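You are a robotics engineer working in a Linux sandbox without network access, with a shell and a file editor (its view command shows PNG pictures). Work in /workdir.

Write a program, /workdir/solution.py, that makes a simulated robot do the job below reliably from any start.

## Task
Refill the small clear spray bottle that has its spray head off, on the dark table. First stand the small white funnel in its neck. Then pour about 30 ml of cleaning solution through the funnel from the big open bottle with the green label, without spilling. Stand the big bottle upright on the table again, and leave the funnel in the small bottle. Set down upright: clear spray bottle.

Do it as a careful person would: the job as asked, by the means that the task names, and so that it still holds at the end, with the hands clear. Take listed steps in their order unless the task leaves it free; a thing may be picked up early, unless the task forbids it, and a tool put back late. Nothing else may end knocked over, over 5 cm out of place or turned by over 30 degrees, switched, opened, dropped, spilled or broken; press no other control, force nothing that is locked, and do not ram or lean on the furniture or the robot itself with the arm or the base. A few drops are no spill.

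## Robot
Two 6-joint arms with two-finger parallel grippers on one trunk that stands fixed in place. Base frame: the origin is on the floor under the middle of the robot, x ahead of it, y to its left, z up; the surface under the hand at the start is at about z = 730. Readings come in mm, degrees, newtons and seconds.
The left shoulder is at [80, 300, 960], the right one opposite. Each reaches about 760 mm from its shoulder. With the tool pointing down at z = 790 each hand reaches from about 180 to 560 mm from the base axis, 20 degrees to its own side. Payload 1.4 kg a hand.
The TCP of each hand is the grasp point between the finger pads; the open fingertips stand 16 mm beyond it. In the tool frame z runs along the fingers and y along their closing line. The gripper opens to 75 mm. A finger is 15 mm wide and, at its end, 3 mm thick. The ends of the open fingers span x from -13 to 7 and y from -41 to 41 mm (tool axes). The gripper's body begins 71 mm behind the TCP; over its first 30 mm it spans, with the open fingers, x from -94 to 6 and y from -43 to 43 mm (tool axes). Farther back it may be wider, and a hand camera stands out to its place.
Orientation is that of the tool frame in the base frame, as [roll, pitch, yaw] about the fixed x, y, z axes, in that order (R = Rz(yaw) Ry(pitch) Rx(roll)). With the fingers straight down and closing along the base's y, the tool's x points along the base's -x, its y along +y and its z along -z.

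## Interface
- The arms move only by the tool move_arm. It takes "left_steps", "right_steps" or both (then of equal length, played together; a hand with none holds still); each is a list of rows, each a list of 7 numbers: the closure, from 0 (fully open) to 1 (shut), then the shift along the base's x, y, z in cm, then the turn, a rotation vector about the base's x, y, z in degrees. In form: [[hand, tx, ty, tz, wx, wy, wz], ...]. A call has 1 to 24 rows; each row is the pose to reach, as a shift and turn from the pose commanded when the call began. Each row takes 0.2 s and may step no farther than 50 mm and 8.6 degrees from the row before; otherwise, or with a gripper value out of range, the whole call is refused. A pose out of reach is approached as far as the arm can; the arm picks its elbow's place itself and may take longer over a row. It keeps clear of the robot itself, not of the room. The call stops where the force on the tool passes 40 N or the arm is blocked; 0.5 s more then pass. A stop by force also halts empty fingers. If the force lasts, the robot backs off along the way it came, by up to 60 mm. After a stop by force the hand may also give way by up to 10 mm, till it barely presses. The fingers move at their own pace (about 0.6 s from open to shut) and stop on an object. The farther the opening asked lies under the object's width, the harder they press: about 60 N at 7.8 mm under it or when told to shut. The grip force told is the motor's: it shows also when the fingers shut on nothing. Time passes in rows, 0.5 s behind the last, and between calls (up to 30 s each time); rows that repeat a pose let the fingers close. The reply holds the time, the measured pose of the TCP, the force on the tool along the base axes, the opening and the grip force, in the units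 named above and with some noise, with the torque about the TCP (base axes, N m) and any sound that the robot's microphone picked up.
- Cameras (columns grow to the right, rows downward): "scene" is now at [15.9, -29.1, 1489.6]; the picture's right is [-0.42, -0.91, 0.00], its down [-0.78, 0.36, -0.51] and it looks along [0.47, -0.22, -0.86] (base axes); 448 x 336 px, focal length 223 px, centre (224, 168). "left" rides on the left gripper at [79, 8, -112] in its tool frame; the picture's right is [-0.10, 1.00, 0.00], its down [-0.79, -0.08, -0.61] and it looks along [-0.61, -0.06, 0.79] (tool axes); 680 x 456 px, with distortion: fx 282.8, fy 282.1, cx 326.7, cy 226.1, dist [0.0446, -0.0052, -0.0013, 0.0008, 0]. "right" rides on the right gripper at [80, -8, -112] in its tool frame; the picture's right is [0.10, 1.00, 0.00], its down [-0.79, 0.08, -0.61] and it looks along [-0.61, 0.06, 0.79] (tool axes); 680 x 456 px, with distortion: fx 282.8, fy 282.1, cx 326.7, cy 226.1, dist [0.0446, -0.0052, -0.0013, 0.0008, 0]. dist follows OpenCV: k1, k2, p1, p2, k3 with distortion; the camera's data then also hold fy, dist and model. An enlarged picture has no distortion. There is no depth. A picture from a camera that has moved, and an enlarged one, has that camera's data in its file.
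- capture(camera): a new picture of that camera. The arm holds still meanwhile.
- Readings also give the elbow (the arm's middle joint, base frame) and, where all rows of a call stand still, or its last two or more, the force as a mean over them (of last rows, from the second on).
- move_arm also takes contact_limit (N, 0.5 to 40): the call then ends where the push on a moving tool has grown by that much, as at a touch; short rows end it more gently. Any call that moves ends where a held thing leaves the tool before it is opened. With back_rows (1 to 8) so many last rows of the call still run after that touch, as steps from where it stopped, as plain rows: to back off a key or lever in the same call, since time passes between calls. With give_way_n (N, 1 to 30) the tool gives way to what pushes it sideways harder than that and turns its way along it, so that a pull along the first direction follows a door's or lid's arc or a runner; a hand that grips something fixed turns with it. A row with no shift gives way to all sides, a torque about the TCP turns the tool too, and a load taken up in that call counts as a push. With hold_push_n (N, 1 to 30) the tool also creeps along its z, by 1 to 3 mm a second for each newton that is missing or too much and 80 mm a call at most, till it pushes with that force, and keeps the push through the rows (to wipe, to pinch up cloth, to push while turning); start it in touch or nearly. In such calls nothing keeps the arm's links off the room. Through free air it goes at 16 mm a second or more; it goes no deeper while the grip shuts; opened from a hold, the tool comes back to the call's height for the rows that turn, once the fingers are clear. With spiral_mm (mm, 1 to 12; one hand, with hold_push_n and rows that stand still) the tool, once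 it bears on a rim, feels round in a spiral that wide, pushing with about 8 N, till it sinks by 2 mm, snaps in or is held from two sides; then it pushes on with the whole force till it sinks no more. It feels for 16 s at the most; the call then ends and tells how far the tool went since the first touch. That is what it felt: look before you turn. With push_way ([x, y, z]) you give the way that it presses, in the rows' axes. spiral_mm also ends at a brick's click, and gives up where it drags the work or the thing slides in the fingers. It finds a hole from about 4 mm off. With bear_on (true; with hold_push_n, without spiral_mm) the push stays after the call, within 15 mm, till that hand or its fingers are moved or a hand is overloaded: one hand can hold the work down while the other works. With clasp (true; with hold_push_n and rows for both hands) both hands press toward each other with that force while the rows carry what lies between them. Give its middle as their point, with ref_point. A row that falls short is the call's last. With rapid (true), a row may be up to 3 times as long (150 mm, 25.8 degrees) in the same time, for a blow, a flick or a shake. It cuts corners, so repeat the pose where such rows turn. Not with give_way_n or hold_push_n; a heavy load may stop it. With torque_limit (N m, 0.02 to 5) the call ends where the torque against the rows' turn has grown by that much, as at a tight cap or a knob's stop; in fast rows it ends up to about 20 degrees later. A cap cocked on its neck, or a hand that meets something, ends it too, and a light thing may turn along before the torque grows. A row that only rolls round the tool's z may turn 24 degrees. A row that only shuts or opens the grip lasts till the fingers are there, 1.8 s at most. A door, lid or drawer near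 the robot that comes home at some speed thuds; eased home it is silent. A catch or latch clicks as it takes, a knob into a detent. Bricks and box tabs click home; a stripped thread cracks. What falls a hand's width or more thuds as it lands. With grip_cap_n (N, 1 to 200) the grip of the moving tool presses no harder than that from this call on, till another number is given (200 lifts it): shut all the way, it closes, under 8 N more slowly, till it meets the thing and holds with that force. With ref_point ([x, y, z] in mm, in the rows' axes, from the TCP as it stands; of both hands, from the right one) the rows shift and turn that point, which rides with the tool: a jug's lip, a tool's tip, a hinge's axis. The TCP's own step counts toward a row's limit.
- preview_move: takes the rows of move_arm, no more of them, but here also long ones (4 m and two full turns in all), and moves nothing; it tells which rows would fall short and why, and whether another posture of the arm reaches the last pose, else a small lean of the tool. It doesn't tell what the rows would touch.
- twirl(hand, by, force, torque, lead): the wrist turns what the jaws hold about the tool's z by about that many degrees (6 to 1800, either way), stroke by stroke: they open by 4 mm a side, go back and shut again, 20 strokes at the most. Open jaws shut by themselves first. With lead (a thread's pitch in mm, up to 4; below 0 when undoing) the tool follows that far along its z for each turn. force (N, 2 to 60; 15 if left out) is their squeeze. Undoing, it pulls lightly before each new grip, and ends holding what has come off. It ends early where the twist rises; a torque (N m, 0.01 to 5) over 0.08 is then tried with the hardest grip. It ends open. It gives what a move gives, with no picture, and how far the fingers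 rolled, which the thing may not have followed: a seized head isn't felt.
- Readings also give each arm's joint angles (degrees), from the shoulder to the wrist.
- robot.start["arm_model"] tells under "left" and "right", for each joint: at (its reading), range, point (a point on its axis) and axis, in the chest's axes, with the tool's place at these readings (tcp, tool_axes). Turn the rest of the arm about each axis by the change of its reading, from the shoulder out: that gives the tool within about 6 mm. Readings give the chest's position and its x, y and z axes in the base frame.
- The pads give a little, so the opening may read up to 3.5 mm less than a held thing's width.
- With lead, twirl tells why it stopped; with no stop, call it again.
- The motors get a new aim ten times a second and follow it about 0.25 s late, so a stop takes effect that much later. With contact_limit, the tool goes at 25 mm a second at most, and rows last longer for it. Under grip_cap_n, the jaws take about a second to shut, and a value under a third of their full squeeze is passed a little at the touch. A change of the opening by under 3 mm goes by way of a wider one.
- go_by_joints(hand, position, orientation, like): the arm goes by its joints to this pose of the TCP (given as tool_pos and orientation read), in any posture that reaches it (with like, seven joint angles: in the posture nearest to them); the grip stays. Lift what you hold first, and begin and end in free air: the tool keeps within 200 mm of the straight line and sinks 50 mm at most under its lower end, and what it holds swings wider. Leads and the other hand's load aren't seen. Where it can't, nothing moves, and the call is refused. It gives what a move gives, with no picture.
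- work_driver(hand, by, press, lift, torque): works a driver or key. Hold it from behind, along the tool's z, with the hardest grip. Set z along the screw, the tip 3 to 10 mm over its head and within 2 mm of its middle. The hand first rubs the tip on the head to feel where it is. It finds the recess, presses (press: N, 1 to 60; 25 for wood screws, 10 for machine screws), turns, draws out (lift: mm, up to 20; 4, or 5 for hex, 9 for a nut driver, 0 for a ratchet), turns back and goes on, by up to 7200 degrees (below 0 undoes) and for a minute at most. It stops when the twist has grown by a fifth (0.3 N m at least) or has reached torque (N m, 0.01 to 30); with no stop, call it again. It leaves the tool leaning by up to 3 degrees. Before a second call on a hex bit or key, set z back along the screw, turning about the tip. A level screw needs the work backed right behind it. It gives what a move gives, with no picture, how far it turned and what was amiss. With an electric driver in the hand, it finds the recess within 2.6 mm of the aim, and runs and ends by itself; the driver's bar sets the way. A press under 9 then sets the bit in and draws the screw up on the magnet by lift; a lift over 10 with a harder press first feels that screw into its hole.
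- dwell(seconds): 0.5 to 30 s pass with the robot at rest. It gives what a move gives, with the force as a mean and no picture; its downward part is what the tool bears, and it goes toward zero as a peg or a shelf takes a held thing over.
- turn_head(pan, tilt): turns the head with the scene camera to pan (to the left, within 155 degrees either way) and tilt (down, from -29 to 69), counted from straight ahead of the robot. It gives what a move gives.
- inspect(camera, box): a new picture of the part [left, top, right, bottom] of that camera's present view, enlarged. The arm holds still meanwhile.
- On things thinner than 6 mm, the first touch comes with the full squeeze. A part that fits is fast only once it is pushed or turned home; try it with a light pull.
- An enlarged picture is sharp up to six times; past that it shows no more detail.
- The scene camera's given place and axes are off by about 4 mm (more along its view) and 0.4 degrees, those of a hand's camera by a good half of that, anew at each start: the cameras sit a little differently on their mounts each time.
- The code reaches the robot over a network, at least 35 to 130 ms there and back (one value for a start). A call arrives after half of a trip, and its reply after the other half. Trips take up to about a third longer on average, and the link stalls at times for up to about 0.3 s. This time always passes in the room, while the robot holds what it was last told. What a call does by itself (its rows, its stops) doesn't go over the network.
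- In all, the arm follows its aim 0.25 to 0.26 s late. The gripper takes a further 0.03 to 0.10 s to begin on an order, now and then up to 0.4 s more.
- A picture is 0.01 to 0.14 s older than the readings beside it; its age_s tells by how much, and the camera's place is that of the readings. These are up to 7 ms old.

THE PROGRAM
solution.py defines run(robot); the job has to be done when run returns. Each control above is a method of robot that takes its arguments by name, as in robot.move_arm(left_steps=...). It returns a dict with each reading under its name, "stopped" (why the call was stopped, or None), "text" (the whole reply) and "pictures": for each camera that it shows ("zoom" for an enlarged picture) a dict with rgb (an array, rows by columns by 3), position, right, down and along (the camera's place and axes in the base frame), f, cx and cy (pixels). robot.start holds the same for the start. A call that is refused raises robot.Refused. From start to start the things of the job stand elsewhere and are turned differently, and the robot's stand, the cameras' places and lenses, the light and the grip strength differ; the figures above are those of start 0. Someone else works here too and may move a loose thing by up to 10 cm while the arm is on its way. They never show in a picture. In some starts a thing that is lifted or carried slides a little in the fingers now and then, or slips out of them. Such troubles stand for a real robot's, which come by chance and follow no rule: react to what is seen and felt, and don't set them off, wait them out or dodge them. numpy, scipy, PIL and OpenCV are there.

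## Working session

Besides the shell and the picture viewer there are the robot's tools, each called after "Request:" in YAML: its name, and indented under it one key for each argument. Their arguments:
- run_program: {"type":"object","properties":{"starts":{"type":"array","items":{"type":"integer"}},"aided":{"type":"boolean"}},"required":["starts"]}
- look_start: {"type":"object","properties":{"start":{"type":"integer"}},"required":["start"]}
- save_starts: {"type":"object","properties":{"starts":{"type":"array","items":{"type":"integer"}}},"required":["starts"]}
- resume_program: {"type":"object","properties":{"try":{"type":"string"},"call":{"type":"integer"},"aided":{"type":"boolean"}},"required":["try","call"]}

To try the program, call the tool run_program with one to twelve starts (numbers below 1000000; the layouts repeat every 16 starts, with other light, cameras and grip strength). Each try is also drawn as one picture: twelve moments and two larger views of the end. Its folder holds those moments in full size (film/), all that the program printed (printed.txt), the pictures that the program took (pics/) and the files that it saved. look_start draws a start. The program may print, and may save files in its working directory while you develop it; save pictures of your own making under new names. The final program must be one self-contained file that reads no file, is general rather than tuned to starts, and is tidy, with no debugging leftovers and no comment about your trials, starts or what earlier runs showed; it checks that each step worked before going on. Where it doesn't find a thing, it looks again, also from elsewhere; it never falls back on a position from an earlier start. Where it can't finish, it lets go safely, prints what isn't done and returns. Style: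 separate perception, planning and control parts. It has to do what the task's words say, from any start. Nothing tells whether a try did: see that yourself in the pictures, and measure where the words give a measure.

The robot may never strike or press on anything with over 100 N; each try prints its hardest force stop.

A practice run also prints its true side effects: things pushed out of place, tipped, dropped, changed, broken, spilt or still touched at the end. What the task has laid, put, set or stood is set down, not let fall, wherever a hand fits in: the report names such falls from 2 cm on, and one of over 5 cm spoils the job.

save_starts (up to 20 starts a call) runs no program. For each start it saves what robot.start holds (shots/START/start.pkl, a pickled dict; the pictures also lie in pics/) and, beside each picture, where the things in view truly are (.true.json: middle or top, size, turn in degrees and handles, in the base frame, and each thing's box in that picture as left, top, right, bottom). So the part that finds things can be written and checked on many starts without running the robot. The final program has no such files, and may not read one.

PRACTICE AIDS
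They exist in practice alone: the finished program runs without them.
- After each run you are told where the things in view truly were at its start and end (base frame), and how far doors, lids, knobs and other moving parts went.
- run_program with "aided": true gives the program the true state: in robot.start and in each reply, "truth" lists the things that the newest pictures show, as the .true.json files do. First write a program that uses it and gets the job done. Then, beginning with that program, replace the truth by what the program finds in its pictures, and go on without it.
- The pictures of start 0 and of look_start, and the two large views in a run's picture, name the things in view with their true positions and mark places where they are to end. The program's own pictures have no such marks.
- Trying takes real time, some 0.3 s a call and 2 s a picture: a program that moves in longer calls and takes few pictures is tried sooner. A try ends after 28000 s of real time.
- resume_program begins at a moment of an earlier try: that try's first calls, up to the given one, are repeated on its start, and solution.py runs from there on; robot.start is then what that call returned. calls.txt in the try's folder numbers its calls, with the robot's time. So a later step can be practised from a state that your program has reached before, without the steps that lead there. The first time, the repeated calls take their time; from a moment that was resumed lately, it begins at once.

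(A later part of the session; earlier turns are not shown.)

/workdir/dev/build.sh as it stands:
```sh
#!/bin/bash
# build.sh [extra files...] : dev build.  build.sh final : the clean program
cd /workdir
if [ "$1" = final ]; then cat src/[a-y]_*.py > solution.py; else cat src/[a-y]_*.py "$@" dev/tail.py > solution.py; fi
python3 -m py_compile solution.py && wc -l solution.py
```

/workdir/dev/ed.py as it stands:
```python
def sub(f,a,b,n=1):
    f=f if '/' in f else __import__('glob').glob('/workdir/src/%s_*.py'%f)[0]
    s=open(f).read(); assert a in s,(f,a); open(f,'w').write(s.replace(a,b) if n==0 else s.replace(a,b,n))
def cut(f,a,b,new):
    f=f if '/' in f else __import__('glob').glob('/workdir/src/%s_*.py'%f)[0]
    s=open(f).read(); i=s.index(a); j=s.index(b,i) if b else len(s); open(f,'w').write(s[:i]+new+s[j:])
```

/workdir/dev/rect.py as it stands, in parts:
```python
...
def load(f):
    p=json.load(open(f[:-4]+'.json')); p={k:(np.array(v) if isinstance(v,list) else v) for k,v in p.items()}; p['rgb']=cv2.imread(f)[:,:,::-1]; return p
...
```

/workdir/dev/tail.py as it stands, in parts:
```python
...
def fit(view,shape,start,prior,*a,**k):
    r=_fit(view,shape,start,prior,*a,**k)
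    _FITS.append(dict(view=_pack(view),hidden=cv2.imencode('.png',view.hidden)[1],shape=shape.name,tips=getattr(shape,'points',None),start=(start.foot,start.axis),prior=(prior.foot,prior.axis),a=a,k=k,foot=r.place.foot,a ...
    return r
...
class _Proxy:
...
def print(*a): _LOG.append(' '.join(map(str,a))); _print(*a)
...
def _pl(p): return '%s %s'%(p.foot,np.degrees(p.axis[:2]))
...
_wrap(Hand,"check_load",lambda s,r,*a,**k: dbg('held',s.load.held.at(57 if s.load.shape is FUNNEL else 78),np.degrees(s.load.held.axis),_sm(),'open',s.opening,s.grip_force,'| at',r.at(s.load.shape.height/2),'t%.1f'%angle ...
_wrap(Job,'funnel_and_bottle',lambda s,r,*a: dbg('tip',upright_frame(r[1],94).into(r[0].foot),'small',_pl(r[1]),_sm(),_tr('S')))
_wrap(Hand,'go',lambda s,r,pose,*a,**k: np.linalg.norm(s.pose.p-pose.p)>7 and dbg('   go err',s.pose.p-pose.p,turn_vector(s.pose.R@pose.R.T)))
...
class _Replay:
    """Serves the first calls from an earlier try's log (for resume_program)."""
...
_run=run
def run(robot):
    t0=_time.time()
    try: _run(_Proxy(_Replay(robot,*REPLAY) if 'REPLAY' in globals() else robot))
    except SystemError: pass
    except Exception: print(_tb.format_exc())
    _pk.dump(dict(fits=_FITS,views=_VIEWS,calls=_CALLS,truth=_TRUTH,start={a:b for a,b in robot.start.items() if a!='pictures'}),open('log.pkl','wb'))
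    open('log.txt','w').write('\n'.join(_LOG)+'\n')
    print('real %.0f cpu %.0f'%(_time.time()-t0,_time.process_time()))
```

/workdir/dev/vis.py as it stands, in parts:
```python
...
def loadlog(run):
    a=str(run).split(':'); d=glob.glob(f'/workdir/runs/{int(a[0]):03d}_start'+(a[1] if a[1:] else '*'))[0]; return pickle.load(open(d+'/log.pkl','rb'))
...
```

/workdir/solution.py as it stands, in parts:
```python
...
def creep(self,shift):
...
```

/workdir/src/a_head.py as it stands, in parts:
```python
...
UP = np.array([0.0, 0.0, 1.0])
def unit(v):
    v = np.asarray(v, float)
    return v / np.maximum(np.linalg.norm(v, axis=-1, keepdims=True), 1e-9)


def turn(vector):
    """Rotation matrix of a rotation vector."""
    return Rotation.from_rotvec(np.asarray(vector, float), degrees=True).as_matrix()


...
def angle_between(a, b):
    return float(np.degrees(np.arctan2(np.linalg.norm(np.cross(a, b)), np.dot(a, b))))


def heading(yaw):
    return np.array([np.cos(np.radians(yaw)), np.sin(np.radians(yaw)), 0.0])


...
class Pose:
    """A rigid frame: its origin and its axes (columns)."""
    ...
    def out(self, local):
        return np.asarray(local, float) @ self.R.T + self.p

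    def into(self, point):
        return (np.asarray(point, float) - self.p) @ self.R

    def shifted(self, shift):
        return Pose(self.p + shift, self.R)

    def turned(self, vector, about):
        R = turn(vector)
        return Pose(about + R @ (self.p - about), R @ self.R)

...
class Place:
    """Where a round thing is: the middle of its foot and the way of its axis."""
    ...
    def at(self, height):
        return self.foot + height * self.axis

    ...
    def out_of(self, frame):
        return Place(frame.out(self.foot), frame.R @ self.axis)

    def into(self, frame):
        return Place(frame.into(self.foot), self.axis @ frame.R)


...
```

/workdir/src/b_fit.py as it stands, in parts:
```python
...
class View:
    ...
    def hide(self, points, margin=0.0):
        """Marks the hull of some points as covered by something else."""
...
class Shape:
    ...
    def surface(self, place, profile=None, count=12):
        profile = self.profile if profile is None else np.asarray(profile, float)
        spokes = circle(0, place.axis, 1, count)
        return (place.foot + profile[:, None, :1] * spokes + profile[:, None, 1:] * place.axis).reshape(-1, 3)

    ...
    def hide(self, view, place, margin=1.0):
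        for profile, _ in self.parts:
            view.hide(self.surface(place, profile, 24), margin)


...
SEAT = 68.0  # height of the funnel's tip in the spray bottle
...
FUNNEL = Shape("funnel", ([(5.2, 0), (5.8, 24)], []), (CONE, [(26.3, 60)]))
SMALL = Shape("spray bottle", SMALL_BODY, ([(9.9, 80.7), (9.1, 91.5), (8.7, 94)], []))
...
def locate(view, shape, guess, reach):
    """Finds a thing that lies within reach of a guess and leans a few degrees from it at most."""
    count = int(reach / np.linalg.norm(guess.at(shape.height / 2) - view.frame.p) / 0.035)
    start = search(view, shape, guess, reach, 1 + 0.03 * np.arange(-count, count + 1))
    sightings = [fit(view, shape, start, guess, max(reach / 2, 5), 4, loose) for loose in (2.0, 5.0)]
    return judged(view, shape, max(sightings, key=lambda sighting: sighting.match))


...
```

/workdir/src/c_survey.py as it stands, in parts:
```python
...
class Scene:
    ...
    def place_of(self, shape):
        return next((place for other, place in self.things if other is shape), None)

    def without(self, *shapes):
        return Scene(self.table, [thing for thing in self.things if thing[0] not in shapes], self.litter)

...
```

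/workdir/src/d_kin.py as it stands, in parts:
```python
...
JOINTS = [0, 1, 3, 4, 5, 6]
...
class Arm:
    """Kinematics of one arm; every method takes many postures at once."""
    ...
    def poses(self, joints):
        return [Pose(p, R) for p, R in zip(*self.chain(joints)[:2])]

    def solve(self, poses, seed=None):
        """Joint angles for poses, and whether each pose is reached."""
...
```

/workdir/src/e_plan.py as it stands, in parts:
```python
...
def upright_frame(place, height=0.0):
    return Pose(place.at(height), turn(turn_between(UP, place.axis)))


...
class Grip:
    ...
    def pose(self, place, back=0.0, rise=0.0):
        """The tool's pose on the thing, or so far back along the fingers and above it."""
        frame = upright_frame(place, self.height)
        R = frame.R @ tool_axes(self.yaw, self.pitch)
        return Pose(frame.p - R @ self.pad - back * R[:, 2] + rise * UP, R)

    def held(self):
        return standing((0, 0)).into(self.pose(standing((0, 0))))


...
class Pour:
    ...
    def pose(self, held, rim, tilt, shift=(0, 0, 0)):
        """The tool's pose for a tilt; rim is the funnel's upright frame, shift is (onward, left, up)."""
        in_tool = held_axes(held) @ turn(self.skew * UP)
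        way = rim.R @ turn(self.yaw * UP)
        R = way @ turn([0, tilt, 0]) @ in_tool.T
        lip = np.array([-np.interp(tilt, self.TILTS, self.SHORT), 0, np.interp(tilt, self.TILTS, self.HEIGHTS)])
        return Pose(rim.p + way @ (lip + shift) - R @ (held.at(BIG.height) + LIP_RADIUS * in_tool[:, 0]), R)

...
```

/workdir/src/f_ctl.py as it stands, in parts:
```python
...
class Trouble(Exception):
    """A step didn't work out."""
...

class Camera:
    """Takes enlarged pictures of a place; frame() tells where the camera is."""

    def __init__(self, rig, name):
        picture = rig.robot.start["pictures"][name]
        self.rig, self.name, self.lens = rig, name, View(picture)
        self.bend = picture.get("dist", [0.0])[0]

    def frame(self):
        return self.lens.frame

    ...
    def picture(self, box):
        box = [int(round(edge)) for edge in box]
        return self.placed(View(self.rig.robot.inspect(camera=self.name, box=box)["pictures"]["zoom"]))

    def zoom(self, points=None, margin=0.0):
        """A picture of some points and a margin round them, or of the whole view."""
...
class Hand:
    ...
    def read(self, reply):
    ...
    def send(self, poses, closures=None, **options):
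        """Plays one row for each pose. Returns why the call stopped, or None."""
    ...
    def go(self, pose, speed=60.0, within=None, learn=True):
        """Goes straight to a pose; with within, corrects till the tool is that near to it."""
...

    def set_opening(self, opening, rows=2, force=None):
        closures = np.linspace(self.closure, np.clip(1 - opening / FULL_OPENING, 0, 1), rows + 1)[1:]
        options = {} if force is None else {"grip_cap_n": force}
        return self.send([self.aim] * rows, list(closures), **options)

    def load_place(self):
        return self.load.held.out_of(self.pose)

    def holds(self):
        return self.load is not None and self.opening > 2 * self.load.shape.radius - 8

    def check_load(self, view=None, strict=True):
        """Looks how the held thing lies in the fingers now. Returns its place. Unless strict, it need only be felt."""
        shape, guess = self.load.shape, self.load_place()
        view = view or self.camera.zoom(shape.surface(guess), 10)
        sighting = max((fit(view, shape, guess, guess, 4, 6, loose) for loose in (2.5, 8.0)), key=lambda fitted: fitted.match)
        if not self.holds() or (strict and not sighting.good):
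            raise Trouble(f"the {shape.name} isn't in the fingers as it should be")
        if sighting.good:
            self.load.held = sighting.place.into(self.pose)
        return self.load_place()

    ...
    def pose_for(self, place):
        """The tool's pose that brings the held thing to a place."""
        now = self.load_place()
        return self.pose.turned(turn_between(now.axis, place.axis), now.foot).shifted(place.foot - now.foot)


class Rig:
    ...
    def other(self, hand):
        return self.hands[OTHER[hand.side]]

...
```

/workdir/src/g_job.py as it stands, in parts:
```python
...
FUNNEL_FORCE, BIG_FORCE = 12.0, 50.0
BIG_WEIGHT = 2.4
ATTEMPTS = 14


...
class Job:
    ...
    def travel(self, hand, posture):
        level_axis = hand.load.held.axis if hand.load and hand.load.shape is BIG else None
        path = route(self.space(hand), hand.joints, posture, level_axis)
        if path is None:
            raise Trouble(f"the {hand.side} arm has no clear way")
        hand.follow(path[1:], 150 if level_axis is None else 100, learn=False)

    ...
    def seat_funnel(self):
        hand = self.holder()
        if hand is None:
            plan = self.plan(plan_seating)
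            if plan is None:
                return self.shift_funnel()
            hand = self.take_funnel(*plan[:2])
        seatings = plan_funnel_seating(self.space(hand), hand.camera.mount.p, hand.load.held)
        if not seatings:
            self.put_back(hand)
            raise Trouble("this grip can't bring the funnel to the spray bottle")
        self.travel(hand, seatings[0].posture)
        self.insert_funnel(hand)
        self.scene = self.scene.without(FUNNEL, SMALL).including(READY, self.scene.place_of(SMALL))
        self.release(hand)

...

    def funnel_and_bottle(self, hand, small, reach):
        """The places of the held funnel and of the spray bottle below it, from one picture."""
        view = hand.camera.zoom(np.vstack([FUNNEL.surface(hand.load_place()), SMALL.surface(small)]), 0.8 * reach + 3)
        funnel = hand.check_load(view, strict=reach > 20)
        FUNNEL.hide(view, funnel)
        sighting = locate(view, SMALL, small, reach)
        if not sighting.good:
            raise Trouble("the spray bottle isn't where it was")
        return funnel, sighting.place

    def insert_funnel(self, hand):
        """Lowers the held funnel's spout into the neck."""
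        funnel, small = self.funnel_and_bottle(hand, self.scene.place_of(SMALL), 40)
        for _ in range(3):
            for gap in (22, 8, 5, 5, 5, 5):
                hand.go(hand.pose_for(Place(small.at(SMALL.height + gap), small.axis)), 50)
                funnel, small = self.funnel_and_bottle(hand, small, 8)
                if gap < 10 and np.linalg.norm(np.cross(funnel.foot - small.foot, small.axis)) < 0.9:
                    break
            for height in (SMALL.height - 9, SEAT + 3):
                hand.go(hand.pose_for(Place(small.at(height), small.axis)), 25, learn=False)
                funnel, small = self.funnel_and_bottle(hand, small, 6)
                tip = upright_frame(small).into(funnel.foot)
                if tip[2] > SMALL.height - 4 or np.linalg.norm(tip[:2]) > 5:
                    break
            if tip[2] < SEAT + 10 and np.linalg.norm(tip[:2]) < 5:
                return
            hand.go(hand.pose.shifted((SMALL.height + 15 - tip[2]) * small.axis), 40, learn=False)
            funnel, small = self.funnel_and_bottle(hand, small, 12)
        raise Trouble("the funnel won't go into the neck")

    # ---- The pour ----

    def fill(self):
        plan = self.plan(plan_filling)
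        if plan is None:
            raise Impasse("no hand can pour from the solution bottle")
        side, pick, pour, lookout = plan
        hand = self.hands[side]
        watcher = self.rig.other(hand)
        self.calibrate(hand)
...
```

```bash
cd /workdir && python3 - <<'E'
exec(open('dev/ed.py').read())
sub('f','''    def set_opening(self''','''    def creep(self, shift):
        """Goes on by a few millimetres. A joint that keeps its way keeps its lead, so the hand doesn't jerk."""
        step = self.arm.solve([self.pose.shifted(shift)], self.joints)[0][0] - self.joints
        onward = step * (self.command - self.joints - self.leads.mean(0)) > 0
        turned_back = self.joints + step + 0.8 * np.where(step > 0, self.leads[1], self.leads[0])
        command = np.where(onward, self.command + step, np.where(np.abs(step) > 0.04, turned_back, self.command))
        commands, self.command = np.linspace(self.command, command, 4)[1:], command
        stop = self.send(self.arm.poses(commands))
        if stop:
            raise Trouble(f"the {self.side} arm was held up: {stop}")

    def set_opening(self''')
cut('f','        view = view or self.camera.zoom(shape.surface(guess), 10)','        if not self.holds() or','''        view = view or self.camera.zoom(shape.surface(guess), 10)
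        sightings = [fit(view, shape, guess, guess, 4, 6, loose) for loose in (2.5, 8.0)]
        if max(sighting.match for sighting in sightings) < 0.65:
            swung = [self.load.held.out_of(self.pose.turned(angle * self.pose.R[:, 1], self.pose.p)) for angle in SWINGS]
            sightings += [fit(view, shape, place, place, 6, 8, 8.0) for place in swung]
        sighting = max(sightings, key=lambda fitted: fitted.match * min(fitted.seen / sightings[0].seen if sightings[0].seen else 1, 1))
''')
sub('f','''

class Camera:''','''SWINGS = (-50, -30, -14, 14, 30, 50)  # by which a held thing may have turned between the pads


class Camera:''')
cut('g','        self.travel(hand, seatings[0].posture)','        self.scene = self.scene.without(FUNNEL, SMALL)','''        self.insert_funnel(hand, self.face_neck(hand, seatings))
''')
cut('g','    def funnel_and_bottle','    # ---- The pour','''    def funnel_and_bottle(self, hand, small, reach):
        """The place of the held funnel and a sighting of the spray bottle below it, from one picture."""
        view = hand.camera.zoom(np.vstack([FUNNEL.surface(hand.load_place()), SMALL.surface(small)]), 0.8 * reach + 3)
        funnel = hand.check_load(view, strict=reach > 20)
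        FUNNEL.hide(view, funnel)
        return funnel, locate(view, SMALL, small, reach)

    def face_neck(self, hand, seatings):
        """Goes above the spray bottle with a heading in which no glare lies behind it. Returns its place."""
        def look(seating):
            self.travel(hand, seating.posture)
            return self.funnel_and_bottle(hand, self.scene.place_of(SMALL), 40)[1]

        tried = []
        for seating in seatings:
            if len(tried) < 3 and all(angle_between(heading(seating.how), heading(other.how)) > 40 for other, _ in tried):
                tried.append((seating, look(seating)))
                if tried[-1][1].good and tried[-1][1].match > 0.84:
                    break
        seating, sighting = max(tried, key=lambda pair: pair[1].match)
        sighting = sighting if seating is tried[-1][0] else look(seating)
        if not sighting.good:
            raise Trouble("the spray bottle isn't where it was")
        return sighting.place

    def insert_funnel(self, hand, small):
        """Lowers the held funnel's spout into the neck, aiming a little differently after each miss."""
        hand.go(hand.pose_for(Place(small.at(SMALL.height + 20), small.axis)), 30)
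        ahead = unit(np.cross(hand.pose.R[:, 1], UP))
        for offset in SPOUT_AIMS:
            if self.thread_spout(hand, small, offset * ahead):
                return
            hand.go(hand.pose.shifted((SMALL.height + 14 - upright_frame(small).into(hand.load_place().foot)[2]) * small.axis), 20, learn=False)
        raise Trouble("the funnel won't go into the neck")

    def thread_spout(self, hand, small, offset):
        """Creeps down with a look after each step. Gives up where the hand stalls or the bottle leans."""
        heights, axes = [], []
        for _ in range(30):
            funnel, sighting = self.funnel_and_bottle(hand, small, 8)
            if not sighting.good:
                return False
            small, mouth = sighting.place, upright_frame(sighting.place, SMALL.height)
            tip = mouth.into(funnel.foot)
            heights, axes = heights + [hand.pose.p[2]], axes + [small.axis]
            stalled = len(heights) > 2 and heights[-3] - heights[-1] < 1.0 and tip[2] < 7
            inside, to_seat = tip[2] < -3 and np.linalg.norm(tip[:2]) < 3.5, tip[2] + SMALL.height - SEAT
            if inside and to_seat < (12 if stalled else 4.5):
                return True
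            if stalled or (not inside and (tip[2] < -3 or angle_between(small.axis, axes[0]) > 1.6)):
                return False
            miss = mouth.out([0, 0, tip[2]]) + (0 if inside else offset) - funnel.foot
            hand.creep(0.5 * miss - (min(7, to_seat - 1) if inside else np.clip(0.3 * tip[2], 2, 5)) * small.axis)
        return False

''')
sub('g','BIG_WEIGHT = 2.4\n','BIG_WEIGHT = 2.4\nSPOUT_AIMS = (-0.7, -0.7, -2.0, 0.6, -3.0)  # ahead of the neck\'s middle; a hand that meets the rim yields forward\n')
T='/workdir/dev/tail.py'
sub(T,"upright_frame(r[1],94).into(r[0].foot),'small',_pl(r[1])","upright_frame(r[1].place,94).into(r[0].foot),'a%.1f'%(upright_frame(r[1].place,94).into(r[0].foot)@unit(np.cross(a[0].pose.R[:,1],UP))),'small',_pl(r[1].place)")
E
cat > dev/e14.py <<'E'
REPLAY=('022_start54',30)
_ins=Job.insert_funnel
def insert(self,hand,small):
    ahead = unit(np.cross(hand.pose.R[:, 1], UP)); left=np.cross(UP,ahead)
    hand.go(hand.pose_for(Place(small.at(SMALL.height + 20), small.axis)), 30)
    for a in (-0.7,-0.7,-0.7,0.8,-2.2,1.5,-3):
        print(a,self.thread_spout(hand,small,a*ahead))
        hand.go(hand.pose.shifted((SMALL.height + 14 - upright_frame(small).into(hand.load_place().foot)[2]) * small.axis), 20, learn=False)
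    raise SystemError
Job.insert_funnel=insert
E
dev/build.sh dev/e14.py
```

```text
1883 solution.py
```

Request:
resume_program:
  try: "022_start54"
  call: 30
  aided: true

```text
start 54: the program ran to its end; ended at 213 s after 152 calls; force stops 0; side effects: funnel is still touched; picture: runs/026_start54/film.png
truly, at the start (base frame, mm): small white funnel middle [288.0, -67.0, 760.0], turned -94.0 degrees; white-topped spray bottle middle [242.0, -213.0, 777.0], turned -39.0 degrees; solution bottle middle [680.0, -210.0, 808.0], turned -148.0 degrees; dark table top [600.0, 292.0, 730.0], turned -180.0 degrees; pink spray button middle [423.0, -181.0, 837.0], slid to -0.0 (shut 0.0, open 5.0); pink spray head middle [423.0, -181.0, 805.0], turned -140.0 degrees; purple spray button middle [480.0, -173.0, 837.0], slid to -0.0 (shut 0.0, open 5.0); purple spray head middle [480.0, -173.0, 805.0], turned -30.0 degrees; pink-topped spray bottle middle [423.0, -181.0, 776.0], turned -140.0 degrees; dip tube of the pink head middle [426.0, -179.0, 756.0], turned to -0.1 degrees (shut -32.0, open 32.0); purple-topped spray bottle middle [480.0, -173.0, 776.0], turned -30.0 degrees; dip tube of the purple head middle [476.0, -174.0, 756.0], turned to -0.1 degrees (shut -32.0, open 32.0); blue spray button middle [470.0, 650.0, 837.0], slid to -0.0 (shut 0.0, open 5.0); blue spray head middle [470.0, 650.0, 805.0], turned 0.0 degrees
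truly, at the end (base frame, mm): small white funnel middle [236.0, -209.0, 867.0], turned -169.0 degrees; white-topped spray bottle middle [243.0, -212.0, 777.0], turned -39.0 degrees; solution bottle middle [680.0, -210.0, 808.0], turned -148.0 degrees; dark table top [600.0, 292.0, 730.0], turned -180.0 degrees; pink spray head middle [423.0, -181.0, 805.0], turned -140.0 degrees; pink-topped spray bottle middle [423.0, -181.0, 776.0], turned -140.0 degrees; dip tube of the pink head middle [426.0, -179.0, 756.0], turned to -0.1 degrees (shut -32.0, open 32.0); purple spray button middle [480.0, -173.0, 837.0], slid to -0.0 (shut 0.0, open 5.0); purple spray head middle [480.0, -173.0, 805.0], turned -30.0 degrees; purple-topped spray bottle middle [480.0, -173.0, 776.0], turned -30.0 degrees; dip tube of the purple head middle [476.0, -174.0, 756.0], turned to -0.1 degrees (shut -32.0, open 32.0)
truly, parts that move: pink spray button slides from 0 (shut) to 5 (open) mm: -0 at the start, -0 to -0 on the way, -0 at the end; purple spray button slides from 0 (shut) to 5 (open) mm: -0 at the start, -0 to -0 on the way, -0 at the end; dip tube of the pink head turns from -32 (shut) to 32 (open) degrees: -0.1 at the start, -0.1 to -0.1 on the way, -0.1 at the end; dip tube of the purple head turns from -32 (shut) to 32 (open) degrees: -0.1 at the start, -0.1 to -0.1 on the way, -0.1 at the end; blue spray button slides from 0 (shut) to 5 (open) mm: -0 at the start, -0 to -0 on the way, -0 at the end; white spray button slides from 0 (shut) to 5 (open) mm: -0 at the start, -0 to -0 on the way, -0 at the end
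replayed; aim off by 0.0
replayed; aim off by 0.0
-0.7 True
-0.7 True
-0.7 True
0.8 True
-2.2 True
1.5 False
-3 False
real 525 cpu 45
```

```bash
cd /workdir && grep -E " tip |travel" runs/026_start54/log.txt | cut -c1-140 | awk '{$2="";$3="";$4="";print}' | head -80
```

```text
23.2    travel right [ 293.3 -294.7 1128.8] lag [ 0.2 -0.4 0.1 0.2 0.2 -0.1]
28.2    travel right [274. -79.4 905.5] lag [ 0.1 -0.1 0. -0.2 0.1 -0. ]
45.0    travel right [ 233.4 -215. 913.2] lag [-0.1 0. -0.2 0.2 -0.1 -0.2]
45.0    tip [-10.5 1.5 35.4] a-3.9 small [ 244.4 -216.7 729.4] [0.7 1.6] s1.00 m0.72 S[242, -213, 777] t0
68.9    travel right [ 229.8 -207.8 911.3] lag [ 0.2 0.4 0. -0. -0.1 -0. ]
68.9    tip [-8.3 6.4 31.2] a-9.7 small [ 240.3 -219.6 731.5] [1.2 1.6] s0.97 m0.91 S[242, -213, 777] t0
71.0    tip [-0.7 1.9 18.9] a-1.2 small [ 240.5 -220.3 731.5] [1.3 1.6] s0.96 m0.88 S[242, -213, 777] t0
72.7    tip [-0.8 0.3 13.8] a-0.9 small [ 240.5 -220.4 731.5] [1.4 1.6] s0.96 m0.90 S[242, -213, 777] t0
74.5    tip [-2. -0.1 10.4] a-1.9 small [ 240.5 -220.2 731.5] [1.4 1.6] s0.95 m0.89 S[242, -213, 777] t0
76.3    tip [-0.5 -0. 6.6] a-0.5 small [ 240.6 -220.2 731.3] [1.4 1.7] s0.96 m0.88 S[242, -213, 777] t0
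78.0    tip [-0. -0.8 4.6] a0.2 small [ 240.6 -219.8 731.6] [1.4 1.6] s0.96 m0.90 S[242, -213, 777] t0
79.8    tip [-0.3 -0.9 2.7] a-0.0 small [ 240. -219.1 731.6] [1.4 1.6] s0.96 m0.90 S[242, -213, 777] t0
81.6    tip [-0.4 -1.1 0.2] a-0.1 small [ 240.1 -218.7 731.6] [1.4 1.5] s0.96 m0.86 S[242, -213, 777] t0
83.3    tip [-0.1 0.1 -0.8] a-0.2 small [ 239.9 -219. 731.3] [1.5 1.6] s0.95 m0.88 S[242, -213, 777] t0
85.0    tip [-1.9 -0. -3.2] a-1.8 small [ 240.1 -218.9 731.7] [1.4 1.6] s0.95 m0.89 S[242, -213, 777] t0
86.8    tip [-0.4 0.3 -9.8] a-0.5 small [ 240.4 -219.4 731.6] [1.4 1.6] s0.95 m0.88 S[242, -213, 777] t0
88.5    tip [ -1.4 1. -16.2] a-1.6 small [ 240.6 -219.3 731.3] [1.4 1.6] s0.91 m0.89 S[242, -213, 777] t0
90.3    tip [ -1.3 0.7 -23.3] a-1.5 small [ 240.7 -219.2 731.5] [1.4 1.5] s0.87 m0.89 S[242, -213, 777] t0
94.0    tip [-1.8 -1.8 11.8] a-1.3 small [ 239.9 -219.1 731.5] [1.4 1.5] s0.96 m0.89 S[242, -213, 777] t0
95.8    tip [-1.1 -0.8 8.8] a-0.9 small [ 239.6 -219.3 731.5] [1.5 1.6] s0.96 m0.90 S[242, -213, 777] t0
97.5    tip [ 0.2 -0.6 4.8] a0.3 small [ 239.8 -219.3 731.5] [1.4 1.5] s0.96 m0.88 S[242, -213, 777] t0
99.4    tip [-0.7 -1. 2.1] a-0.5 small [ 239.8 -219.1 731.5] [1.5 1.5] s0.96 m0.89 S[242, -213, 777] t0
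101.2    tip [ 0.1 -0. 0.8] a0.2 small [ 240.1 -218.8 731.5] [1.4 1.5] s0.96 m0.88 S[242, -213, 777] t0
103.1    tip [-3.3 0.3 -0.6] a-3.3 small [ 240.2 -218.8 731.8] [1.4 1.5] s0.95 m0.89 S[242, -213, 777] t0
104.8    tip [-1.4 1. -2.4] a-1.5 small [ 240.6 -219.6 731.5] [1.4 1.6] s0.96 m0.89 S[242, -213, 777] t0
106.5    tip [-1.1 0.9 -4.7] a-1.3 small [ 240.4 -219.6 731.7] [1.4 1.6] s0.95 m0.89 S[242, -213, 777] t0
108.2    tip [ -0.3 -0.4 -12.2] a-0.2 small [ 240.6 -219.3 731.8] [1.4 1.5] s0.95 m0.89 S[242, -213, 777] t0
110.1    tip [ -0.3 0.4 -18. ] a-0.4 small [ 240.3 -219.4 732.1] [1.4 1.6] s0.91 m0.90 S[242, -213, 777] t0
111.8    tip [ -0.9 -0.1 -25.5] a-0.8 small [ 240.5 -219.1 731.6] [1.8 1.4] s0.85 m0.89 S[242, -213, 777] t0
115.6    tip [-1.5 -1. 12.6] a-1.2 small [ 239.7 -219.5 731.7] [1.4 1.6] s0.96 m0.90 S[242, -213, 777] t0
117.3    tip [-1.2 -1.4 8. ] a-0.8 small [ 239.8 -219.1 731.6] [1.4 1.6] s0.96 m0.88 S[242, -213, 777] t0
119.0    tip [ 0.2 -0.5 6. ] a0.3 small [ 239.8 -218.8 731.6] [1.5 1.5] s0.96 m0.89 S[242, -213, 777] t0
120.7    tip [-0.4 0.5 4. ] a-0.5 small [ 239.9 -218.8 731.6] [1.5 1.5] s0.96 m0.89 S[242, -213, 777] t0
122.4    tip [-0.5 0.4 1.8] a-0.6 small [ 240.1 -219.2 731.7] [1.5 1.6] s0.96 m0.90 S[242, -213, 777] t0
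124.1    tip [-2.6 0.1 -0.3] a-2.6 small [ 240.1 -219. 731.6] [1.4 1.5] s0.95 m0.89 S[242, -213, 777] t0
125.7    tip [-1.7 0.7 -1.4] a-1.8 small [ 240.5 -219.6 731.6] [1.4 1.5] s0.96 m0.89 S[242, -213, 777] t0
127.4    tip [-1.9 0.5 -3.1] a-2.0 small [ 240.4 -219.7 731.7] [1.5 1.5] s0.95 m0.90 S[242, -213, 777] t0
129.1    tip [ 0. 0.6 -10.2] a-0.1 small [ 240.4 -219.6 731.6] [1.4 1.5] s0.96 m0.90 S[242, -213, 777] t0
130.8    tip [ 0.2 -0.6 -17.3] a0.3 small [ 240.4 -219. 731.6] [1.5 1.5] s0.94 m0.90 S[242, -213, 777] t0
132.5    tip [ -0.6 0. -23.8] a-0.6 small [ 240.3 -218.8 731.8] [1.4 1.5] s0.86 m0.89 S[242, -213, 777] t0
136.2    tip [-0.5 -0.7 12.2] a-0.3 small [ 240.1 -219.2 731.9] [1.3 1.5] s0.96 m0.89 S[242, -213, 777] t0
138.1    tip [-0.2 -0.1 8.7] a-0.2 small [ 240.3 -219.3 731.5] [1.4 1.5] s0.96 m0.88 S[242, -213, 777] t0
139.8    tip [ 0.9 -0.2 5.8] a0.9 small [ 239.9 -219.6 731.6] [1.5 1.5] s0.96 m0.89 S[242, -213, 777] t0
141.6    tip [ 0.7 -0.4 4. ] a0.7 small [ 240.4 -219.8 731.6] [1.4 1.5] s0.95 m0.89 S[242, -213, 777] t0
143.3    tip [ 1.6 -0.6 2. ] a1.6 small [ 240.3 -219.8 731.4] [1.4 1.5] s0.95 m0.89 S[242, -213, 777] t0
145.0    tip [ 1.3 -0.8 -0.5] a1.5 small [ 240. -218.9 731.7] [1.4 1.5] s0.95 m0.89 S[242, -213, 777] t0
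146.7    tip [ 0.5 -0.6 -2.7] a0.6 small [ 239.9 -218.7 731.5] [1.4 1.5] s0.95 m0.89 S[242, -213, 777] t0
148.6    tip [-1.5 0.1 -3.4] a-1.4 small [ 239.9 -218.8 731.6] [1.5 1.5] s0.95 m0.89 S[242, -213, 777] t0
150.4    tip [ -0.1 -0.1 -10.6] a-0.1 small [ 240.5 -219.5 731.7] [1.4 1.6] s0.95 m0.89 S[242, -213, 777] t0
152.1    tip [ -1. 0.2 -17.3] a-1.0 small [ 240.6 -219.2 731.7] [1.5 1.5] s0.91 m0.89 S[242, -213, 777] t0
153.8    tip [ -0.2 0.6 -24.4] a-0.4 small [ 240.3 -218.6 732.1] [2. 1.6] s0.86 m0.89 S[242, -213, 777] t1
157.6    tip [ 0.7 0.8 12.1] a0.5 small [ 240. -219.7 731.9] [1.4 1.5] s0.96 m0.89 S[242, -213, 777] t0
159.3    tip [-0.8 -0.2 8.2] a-0.8 small [ 240.2 -219. 731.6] [1.4 1.5] s0.96 m0.89 S[242, -213, 777] t0
161.1    tip [-0.4 0.1 6.4] a-0.4 small [ 240.1 -218.9 731.5] [1.4 1.5] s0.96 m0.89 S[242, -213, 777] t0
162.9    tip [-1.2 -0.2 5. ] a-1.1 small [ 239.9 -218.6 731.8] [1.5 1.5] s0.95 m0.89 S[242, -213, 777] t0
164.9    tip [-0.8 0.7 2.7] a-0.9 small [ 240.2 -218.9 731.4] [1.4 1.6] s0.96 m0.87 S[242, -213, 777] t0
166.6    tip [-0.7 1. 0.7] a-0.9 small [ 240. -218.8 731.6] [1.5 1.5] s0.95 m0.89 S[242, -213, 777] t0
168.6    tip [-2.7 1. -0.1] a-2.8 small [ 240.1 -218.7 731.7] [1.5 1.5] s0.96 m0.87 S[242, -213, 777] t0
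170.4    tip [-2.4 0.6 -2.5] a-2.5 small [ 240.4 -219.6 731.4] [1.5 1.5] s0.95 m0.89 S[242, -213, 777] t0
172.1    tip [-2.5 0.1 -4.5] a-2.5 small [ 240.4 -219.3 731.4] [1.4 1.5] s0.95 m0.90 S[242, -213, 777] t0
173.9    tip [ -1.7 -1.5 -11.2] a-1.3 small [ 240.2 -219.4 731.6] [1.5 1.5] s0.94 m0.89 S[242, -213, 777] t0
175.7    tip [ -0.3 -1.1 -18.3] a0.0 small [ 239.9 -218.7 731.5] [1.5 1.6] s0.92 m0.89 S[242, -213, 777] t0
177.4    tip [ -0.4 0.2 -24.9] a-0.5 small [ 240.3 -218.3 731.7] [1.5 1.6] s0.86 m0.87 S[242, -213, 777] t0
181.1    tip [-0.9 0.9 12.6] a-1.1 small [ 240.4 -219.3 731.7] [1.3 1.5] s0.96 m0.89 S[242, -213, 777] t0
183.0    tip [-0.4 0.8 8.9] a-0.6 small [ 240.4 -219.9 731.5] [1.4 1.5] s0.96 m0.90 S[242, -213, 777] t0
184.9    tip [0.8 0.5 6.9] a0.6 small [ 240.5 -219.9 731.4] [1.5 1.5] s0.96 m0.90 S[242, -213, 777] t0
186.7    tip [ 1.9 -0.3 3.9] a1.9 small [ 240.6 -220. 731.6] [1.5 1.5] s0.96 m0.91 S[242, -213, 777] t0
188.5    tip [ 1.9 -1.4 1.9] a2.1 small [ 240.5 -219.6 731.4] [1.4 1.5] s0.96 m0.91 S[242, -213, 777] t0
190.4    tip [ 1.8 -1.3 -0.2] a2.0 small [ 239.9 -218.9 731.2] [1.7 1.5] s0.96 m0.90 S[242, -213, 777] t0
192.1    tip [ 1.8 -1.3 -0.2] a2.0 small [ 240.1 -218.7 731.4] [2.1 1.7] s0.96 m0.89 S[243, -213, 777] t1
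193.9    tip [-0.1 -0.5 -2.8] a0.0 small [ 240.4 -218.6 732.2] [3.6 0.4] s0.95 m0.88 S[244, -214, 778] t3
196.3    tip [ 3.1 -1.6 13.1] a3.4 small [ 240.1 -219. 731.9] [1.4 1.6] s0.97 m0.89 S[242, -213, 777] t0
198.1    tip [ 2.5 -0.7 9.2] a2.6 small [ 240.5 -218.9 731.8] [1.4 1.5] s0.96 m0.90 S[242, -213, 777] t0
199.8    tip [-1.4 0.1 6.4] a-1.3 small [ 240.7 -218.6 731.6] [1.3 1.6] s0.95 m0.87 S[242, -213, 777] t0
201.7    tip [-2.1 1.2 4.5] a-2.3 small [ 241. -218.6 731.9] [1.3 1.6] s0.95 m0.87 S[242, -213, 777] t0
203.4    tip [-2. 1.1 2.6] a-2.2 small [ 240.2 -218.6 731.6] [1.4 1.5] s0.95 m0.88 S[242, -213, 777] t0
205.2    tip [-5.2 1.4 2.6] a-5.3 small [ 240.7 -218.6 731.6] [1.4 1.6] s0.95 m0.91 S[242, -213, 777] t0
207.1    tip [-4.3 1.6 0.9] a-4.6 small [ 241. -219.3 731.3] [1.4 1.6] s0.95 m0.91 S[242, -213, 777] t0
208.9    tip [-4.2 1.5 0.9] a-4.4 small [ 241.3 -219.5 731.3] [1.4 1.9] s0.95 m0.90 S[242, -212, 777] t0
210.7    tip [-4.1 1.3 0.6] a-4.3 small [ 241.2 -219.3 731.5] [0.7 2.8] s0.95 m0.89 S[242, -211, 777] t1
```

```bash
cd /workdir && cat > /tmp/a.py <<'E'
exec(open('/workdir/dev/vis.py').read())
L=loadlog('26'); arm=Arm(L['start'],'right')
def P(r): return Pose(np.array(r['right_tool_pos']),Rotation.from_euler('xyz',r['right_orientation'],degrees=True).as_matrix())
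aim=P(L['start']); pq=pc=None
for n,k,r in L['calls']:
    if n=='move_arm' and 'right_steps' in k:
        row=k['right_steps'][-1]; aim=Pose(aim.p+10*np.array(row[1:4]),turn(row[4:])@aim.R)
        q=arm.solve([P(r)],np.array(r['right_joint angles'])[JOINTS])[0][0]; c=arm.solve([aim],q)[0][0]
        if 92<r['t']<127: print('%.0f'%r['t'],'dcmd',np.round(100*(c-pc)).astype(int),'dq',np.round(100*(q-pq)).astype(int),'slack',np.round(100*(c-q)).astype(int))
        pq,pc=q,c
E
python3 /tmp/a.py
```

```text
94 dcmd [   8 -864 -184  978   58   17] dq [  30 -329 -622  998   27    6] slack [ 4052  3064    19 -3543   555 -2148]
96 dcmd [   0  225   -3 -126  -78   15] dq [ 15  42  42 -79   4  35] slack [ 4037  3248   -26 -3590   473 -2168]
98 dcmd [  1  60   1 -61   0   1] dq [  7  31  53 -83   1   7] slack [ 4031  3277   -77 -3567   473 -2175]
99 dcmd [ 12  42   5 -45   2  12] dq [  2  22  44 -44  -4   5] slack [ 4040  3297  -116 -3569   479 -2167]
101 dcmd [  5  48  -4 -44   1   5] dq [ 16  28   7 -48  -1   5] slack [ 4029  3318  -127 -3564   481 -2167]
103 dcmd [  9  39  11 -48   2   9] dq [ 14 -11  65 -51   3  24] slack [ 4024  3367  -180 -3562   480 -2181]
105 dcmd [-42  37  18 -57  -7 -47] dq [-12  47   6 -62   6  -3] slack [ 3994  3356  -169 -3557   467 -2226]
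106 dcmd [ -9  37  15 -53   0  -9] dq [ -6  19  36 -55   0   4] slack [ 3991  3374  -190 -3555   466 -2239]
108 dcmd [ -12  141   35 -177    0  -12] dq [ -34   74  122 -201   -4  -34] slack [ 4013  3441  -277 -3531   469 -2217]
110 dcmd [   1  151   19 -169    0    1] dq [  -1   84   91 -182    6   -2] slack [ 4015  3508  -349 -3517   463 -2214]
112 dcmd [  -2  148   23 -171    0   -2] dq [ -11   85  123 -201   -7  -10] slack [ 4024  3572  -449 -3487   471 -2206]
116 dcmd [  18 -892 -196 1027   52   30] dq [  26 -393 -638 1062    5   19] slack [ 4016  3073    -8 -3522   518 -2196]
117 dcmd [  15  192   32 -136  -64   28] dq [ 12  34  70 -90   2   4] slack [ 4019  3231   -46 -3569   452 -2171]
119 dcmd [  3  60  -7 -52   1   3] dq [  3  45  10 -63  -9  -8] slack [ 4020  3245   -64 -3557   461 -2160]
121 dcmd [ 12  41   7 -45   2  12] dq [ 35  15  36 -47   4  35] slack [ 3997  3272   -94 -3556   460 -2183]
122 dcmd [  3  37  14 -50   1   3] dq [-13  13  38 -52   0  -3] slack [ 4013  3296  -119 -3554   461 -2177]
124 dcmd [  3  38  12 -50   1   3] dq [  7  14  58 -58   1  -2] slack [ 4009  3319  -164 -3546   460 -2173]
126 dcmd [-31  35  20 -57 -10 -57] dq [-26   8  24 -62  -4  -9] slack [ 4003  3346  -169 -3542   455 -2221]
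```

```bash
cd /workdir && python3 - <<'E'
exec(open('dev/ed.py').read())
T='/workdir/dev/tail.py'
sub(T,"    try: _run(_Proxy(_Replay(robot,*REPLAY) if 'REPLAY' in globals() else robot))","    if 'REPLAY' in globals(): robot=_Replay(robot,*REPLAY)\n    try: _run(_Proxy(robot))")
E
sed -i "s/^L=loadlog('26');/L=loadlog('26'); L['start']=loadlog('22:54')['start'];/" /tmp/a.py; python3 /tmp/a.py
```

```text
94 dcmd [  42 -439 -701 1057    0   62] dq [  30 -329 -622  998   27    6] slack [  2 -64 -54  33  16  28]
96 dcmd [  16  141  137 -153    2   16] dq [ 15  42  42 -79   4  35] slack [  3  36  40 -40  13  10]
98 dcmd [  9  32  40 -70   1   9] dq [  7  31  53 -83   1   7] slack [  5  36  27 -27  14  11]
99 dcmd [ 14  12  39 -50   2  14] dq [  2  22  44 -44  -4   5] slack [ 16  26  21 -33  20  21]
101 dcmd [ 13  25  30 -53   1  13] dq [ 16  28   7 -48  -1   5] slack [ 13  23  44 -37  22  29]
103 dcmd [  7  10  41 -50   1   7] dq [ 14 -11  65 -51   3  24] slack [  6  44  21 -37  20  12]
105 dcmd [-49  46  14 -62   0 -54] dq [-12  47   6 -62   6  -3] slack [-30  43  28 -37  14 -39]
106 dcmd [-14  22  32 -56   0 -14] dq [ -6  19  36 -55   0   4] slack [-39  45  24 -37  14 -57]
108 dcmd [ -21   77  113 -192    0  -21] dq [ -34   74  122 -201   -4  -34] slack [-26  47  14 -28  17 -44]
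110 dcmd [   0   83  110 -192    0    0] dq [  -1   84   91 -182    6   -2] slack [-24  46  33 -38  11 -42]
112 dcmd [  -9   84  110 -195    0   -9] dq [ -11   85  123 -201   -7  -10] slack [-23  45  20 -32  19 -41]
116 dcmd [  55 -462 -726 1117    0   76] dq [  26 -393 -638 1062    5   19] slack [  6 -23 -68  23  14  15]
117 dcmd [   9   95  160 -148    1    9] dq [ 12  34  70 -90   2   4] slack [  3  38  22 -35  13  20]
119 dcmd [ 16  33  32 -64   2  16] dq [  3  45  10 -63  -9  -8] slack [ 16  26  44 -36  23  44]
121 dcmd [ 13  11  40 -49   1  13] dq [ 35  15  36 -47   4  35] slack [ -6  22  47 -38  21  22]
122 dcmd [  0  13  39 -52   0   0] dq [-13  13  38 -52   0  -3] slack [  7  22  47 -38  21  25]
124 dcmd [  0  14  38 -52   0   0] dq [  7  14  58 -58   1  -2] slack [  0  21  27 -32  20  27]
126 dcmd [-37  39  19 -59   0 -63] dq [-26   8  24 -62  -4  -9] slack [-11  52  21 -29  23 -27]
```

```bash
cd /workdir; dev/build.sh
```

```text
1874 solution.py
```

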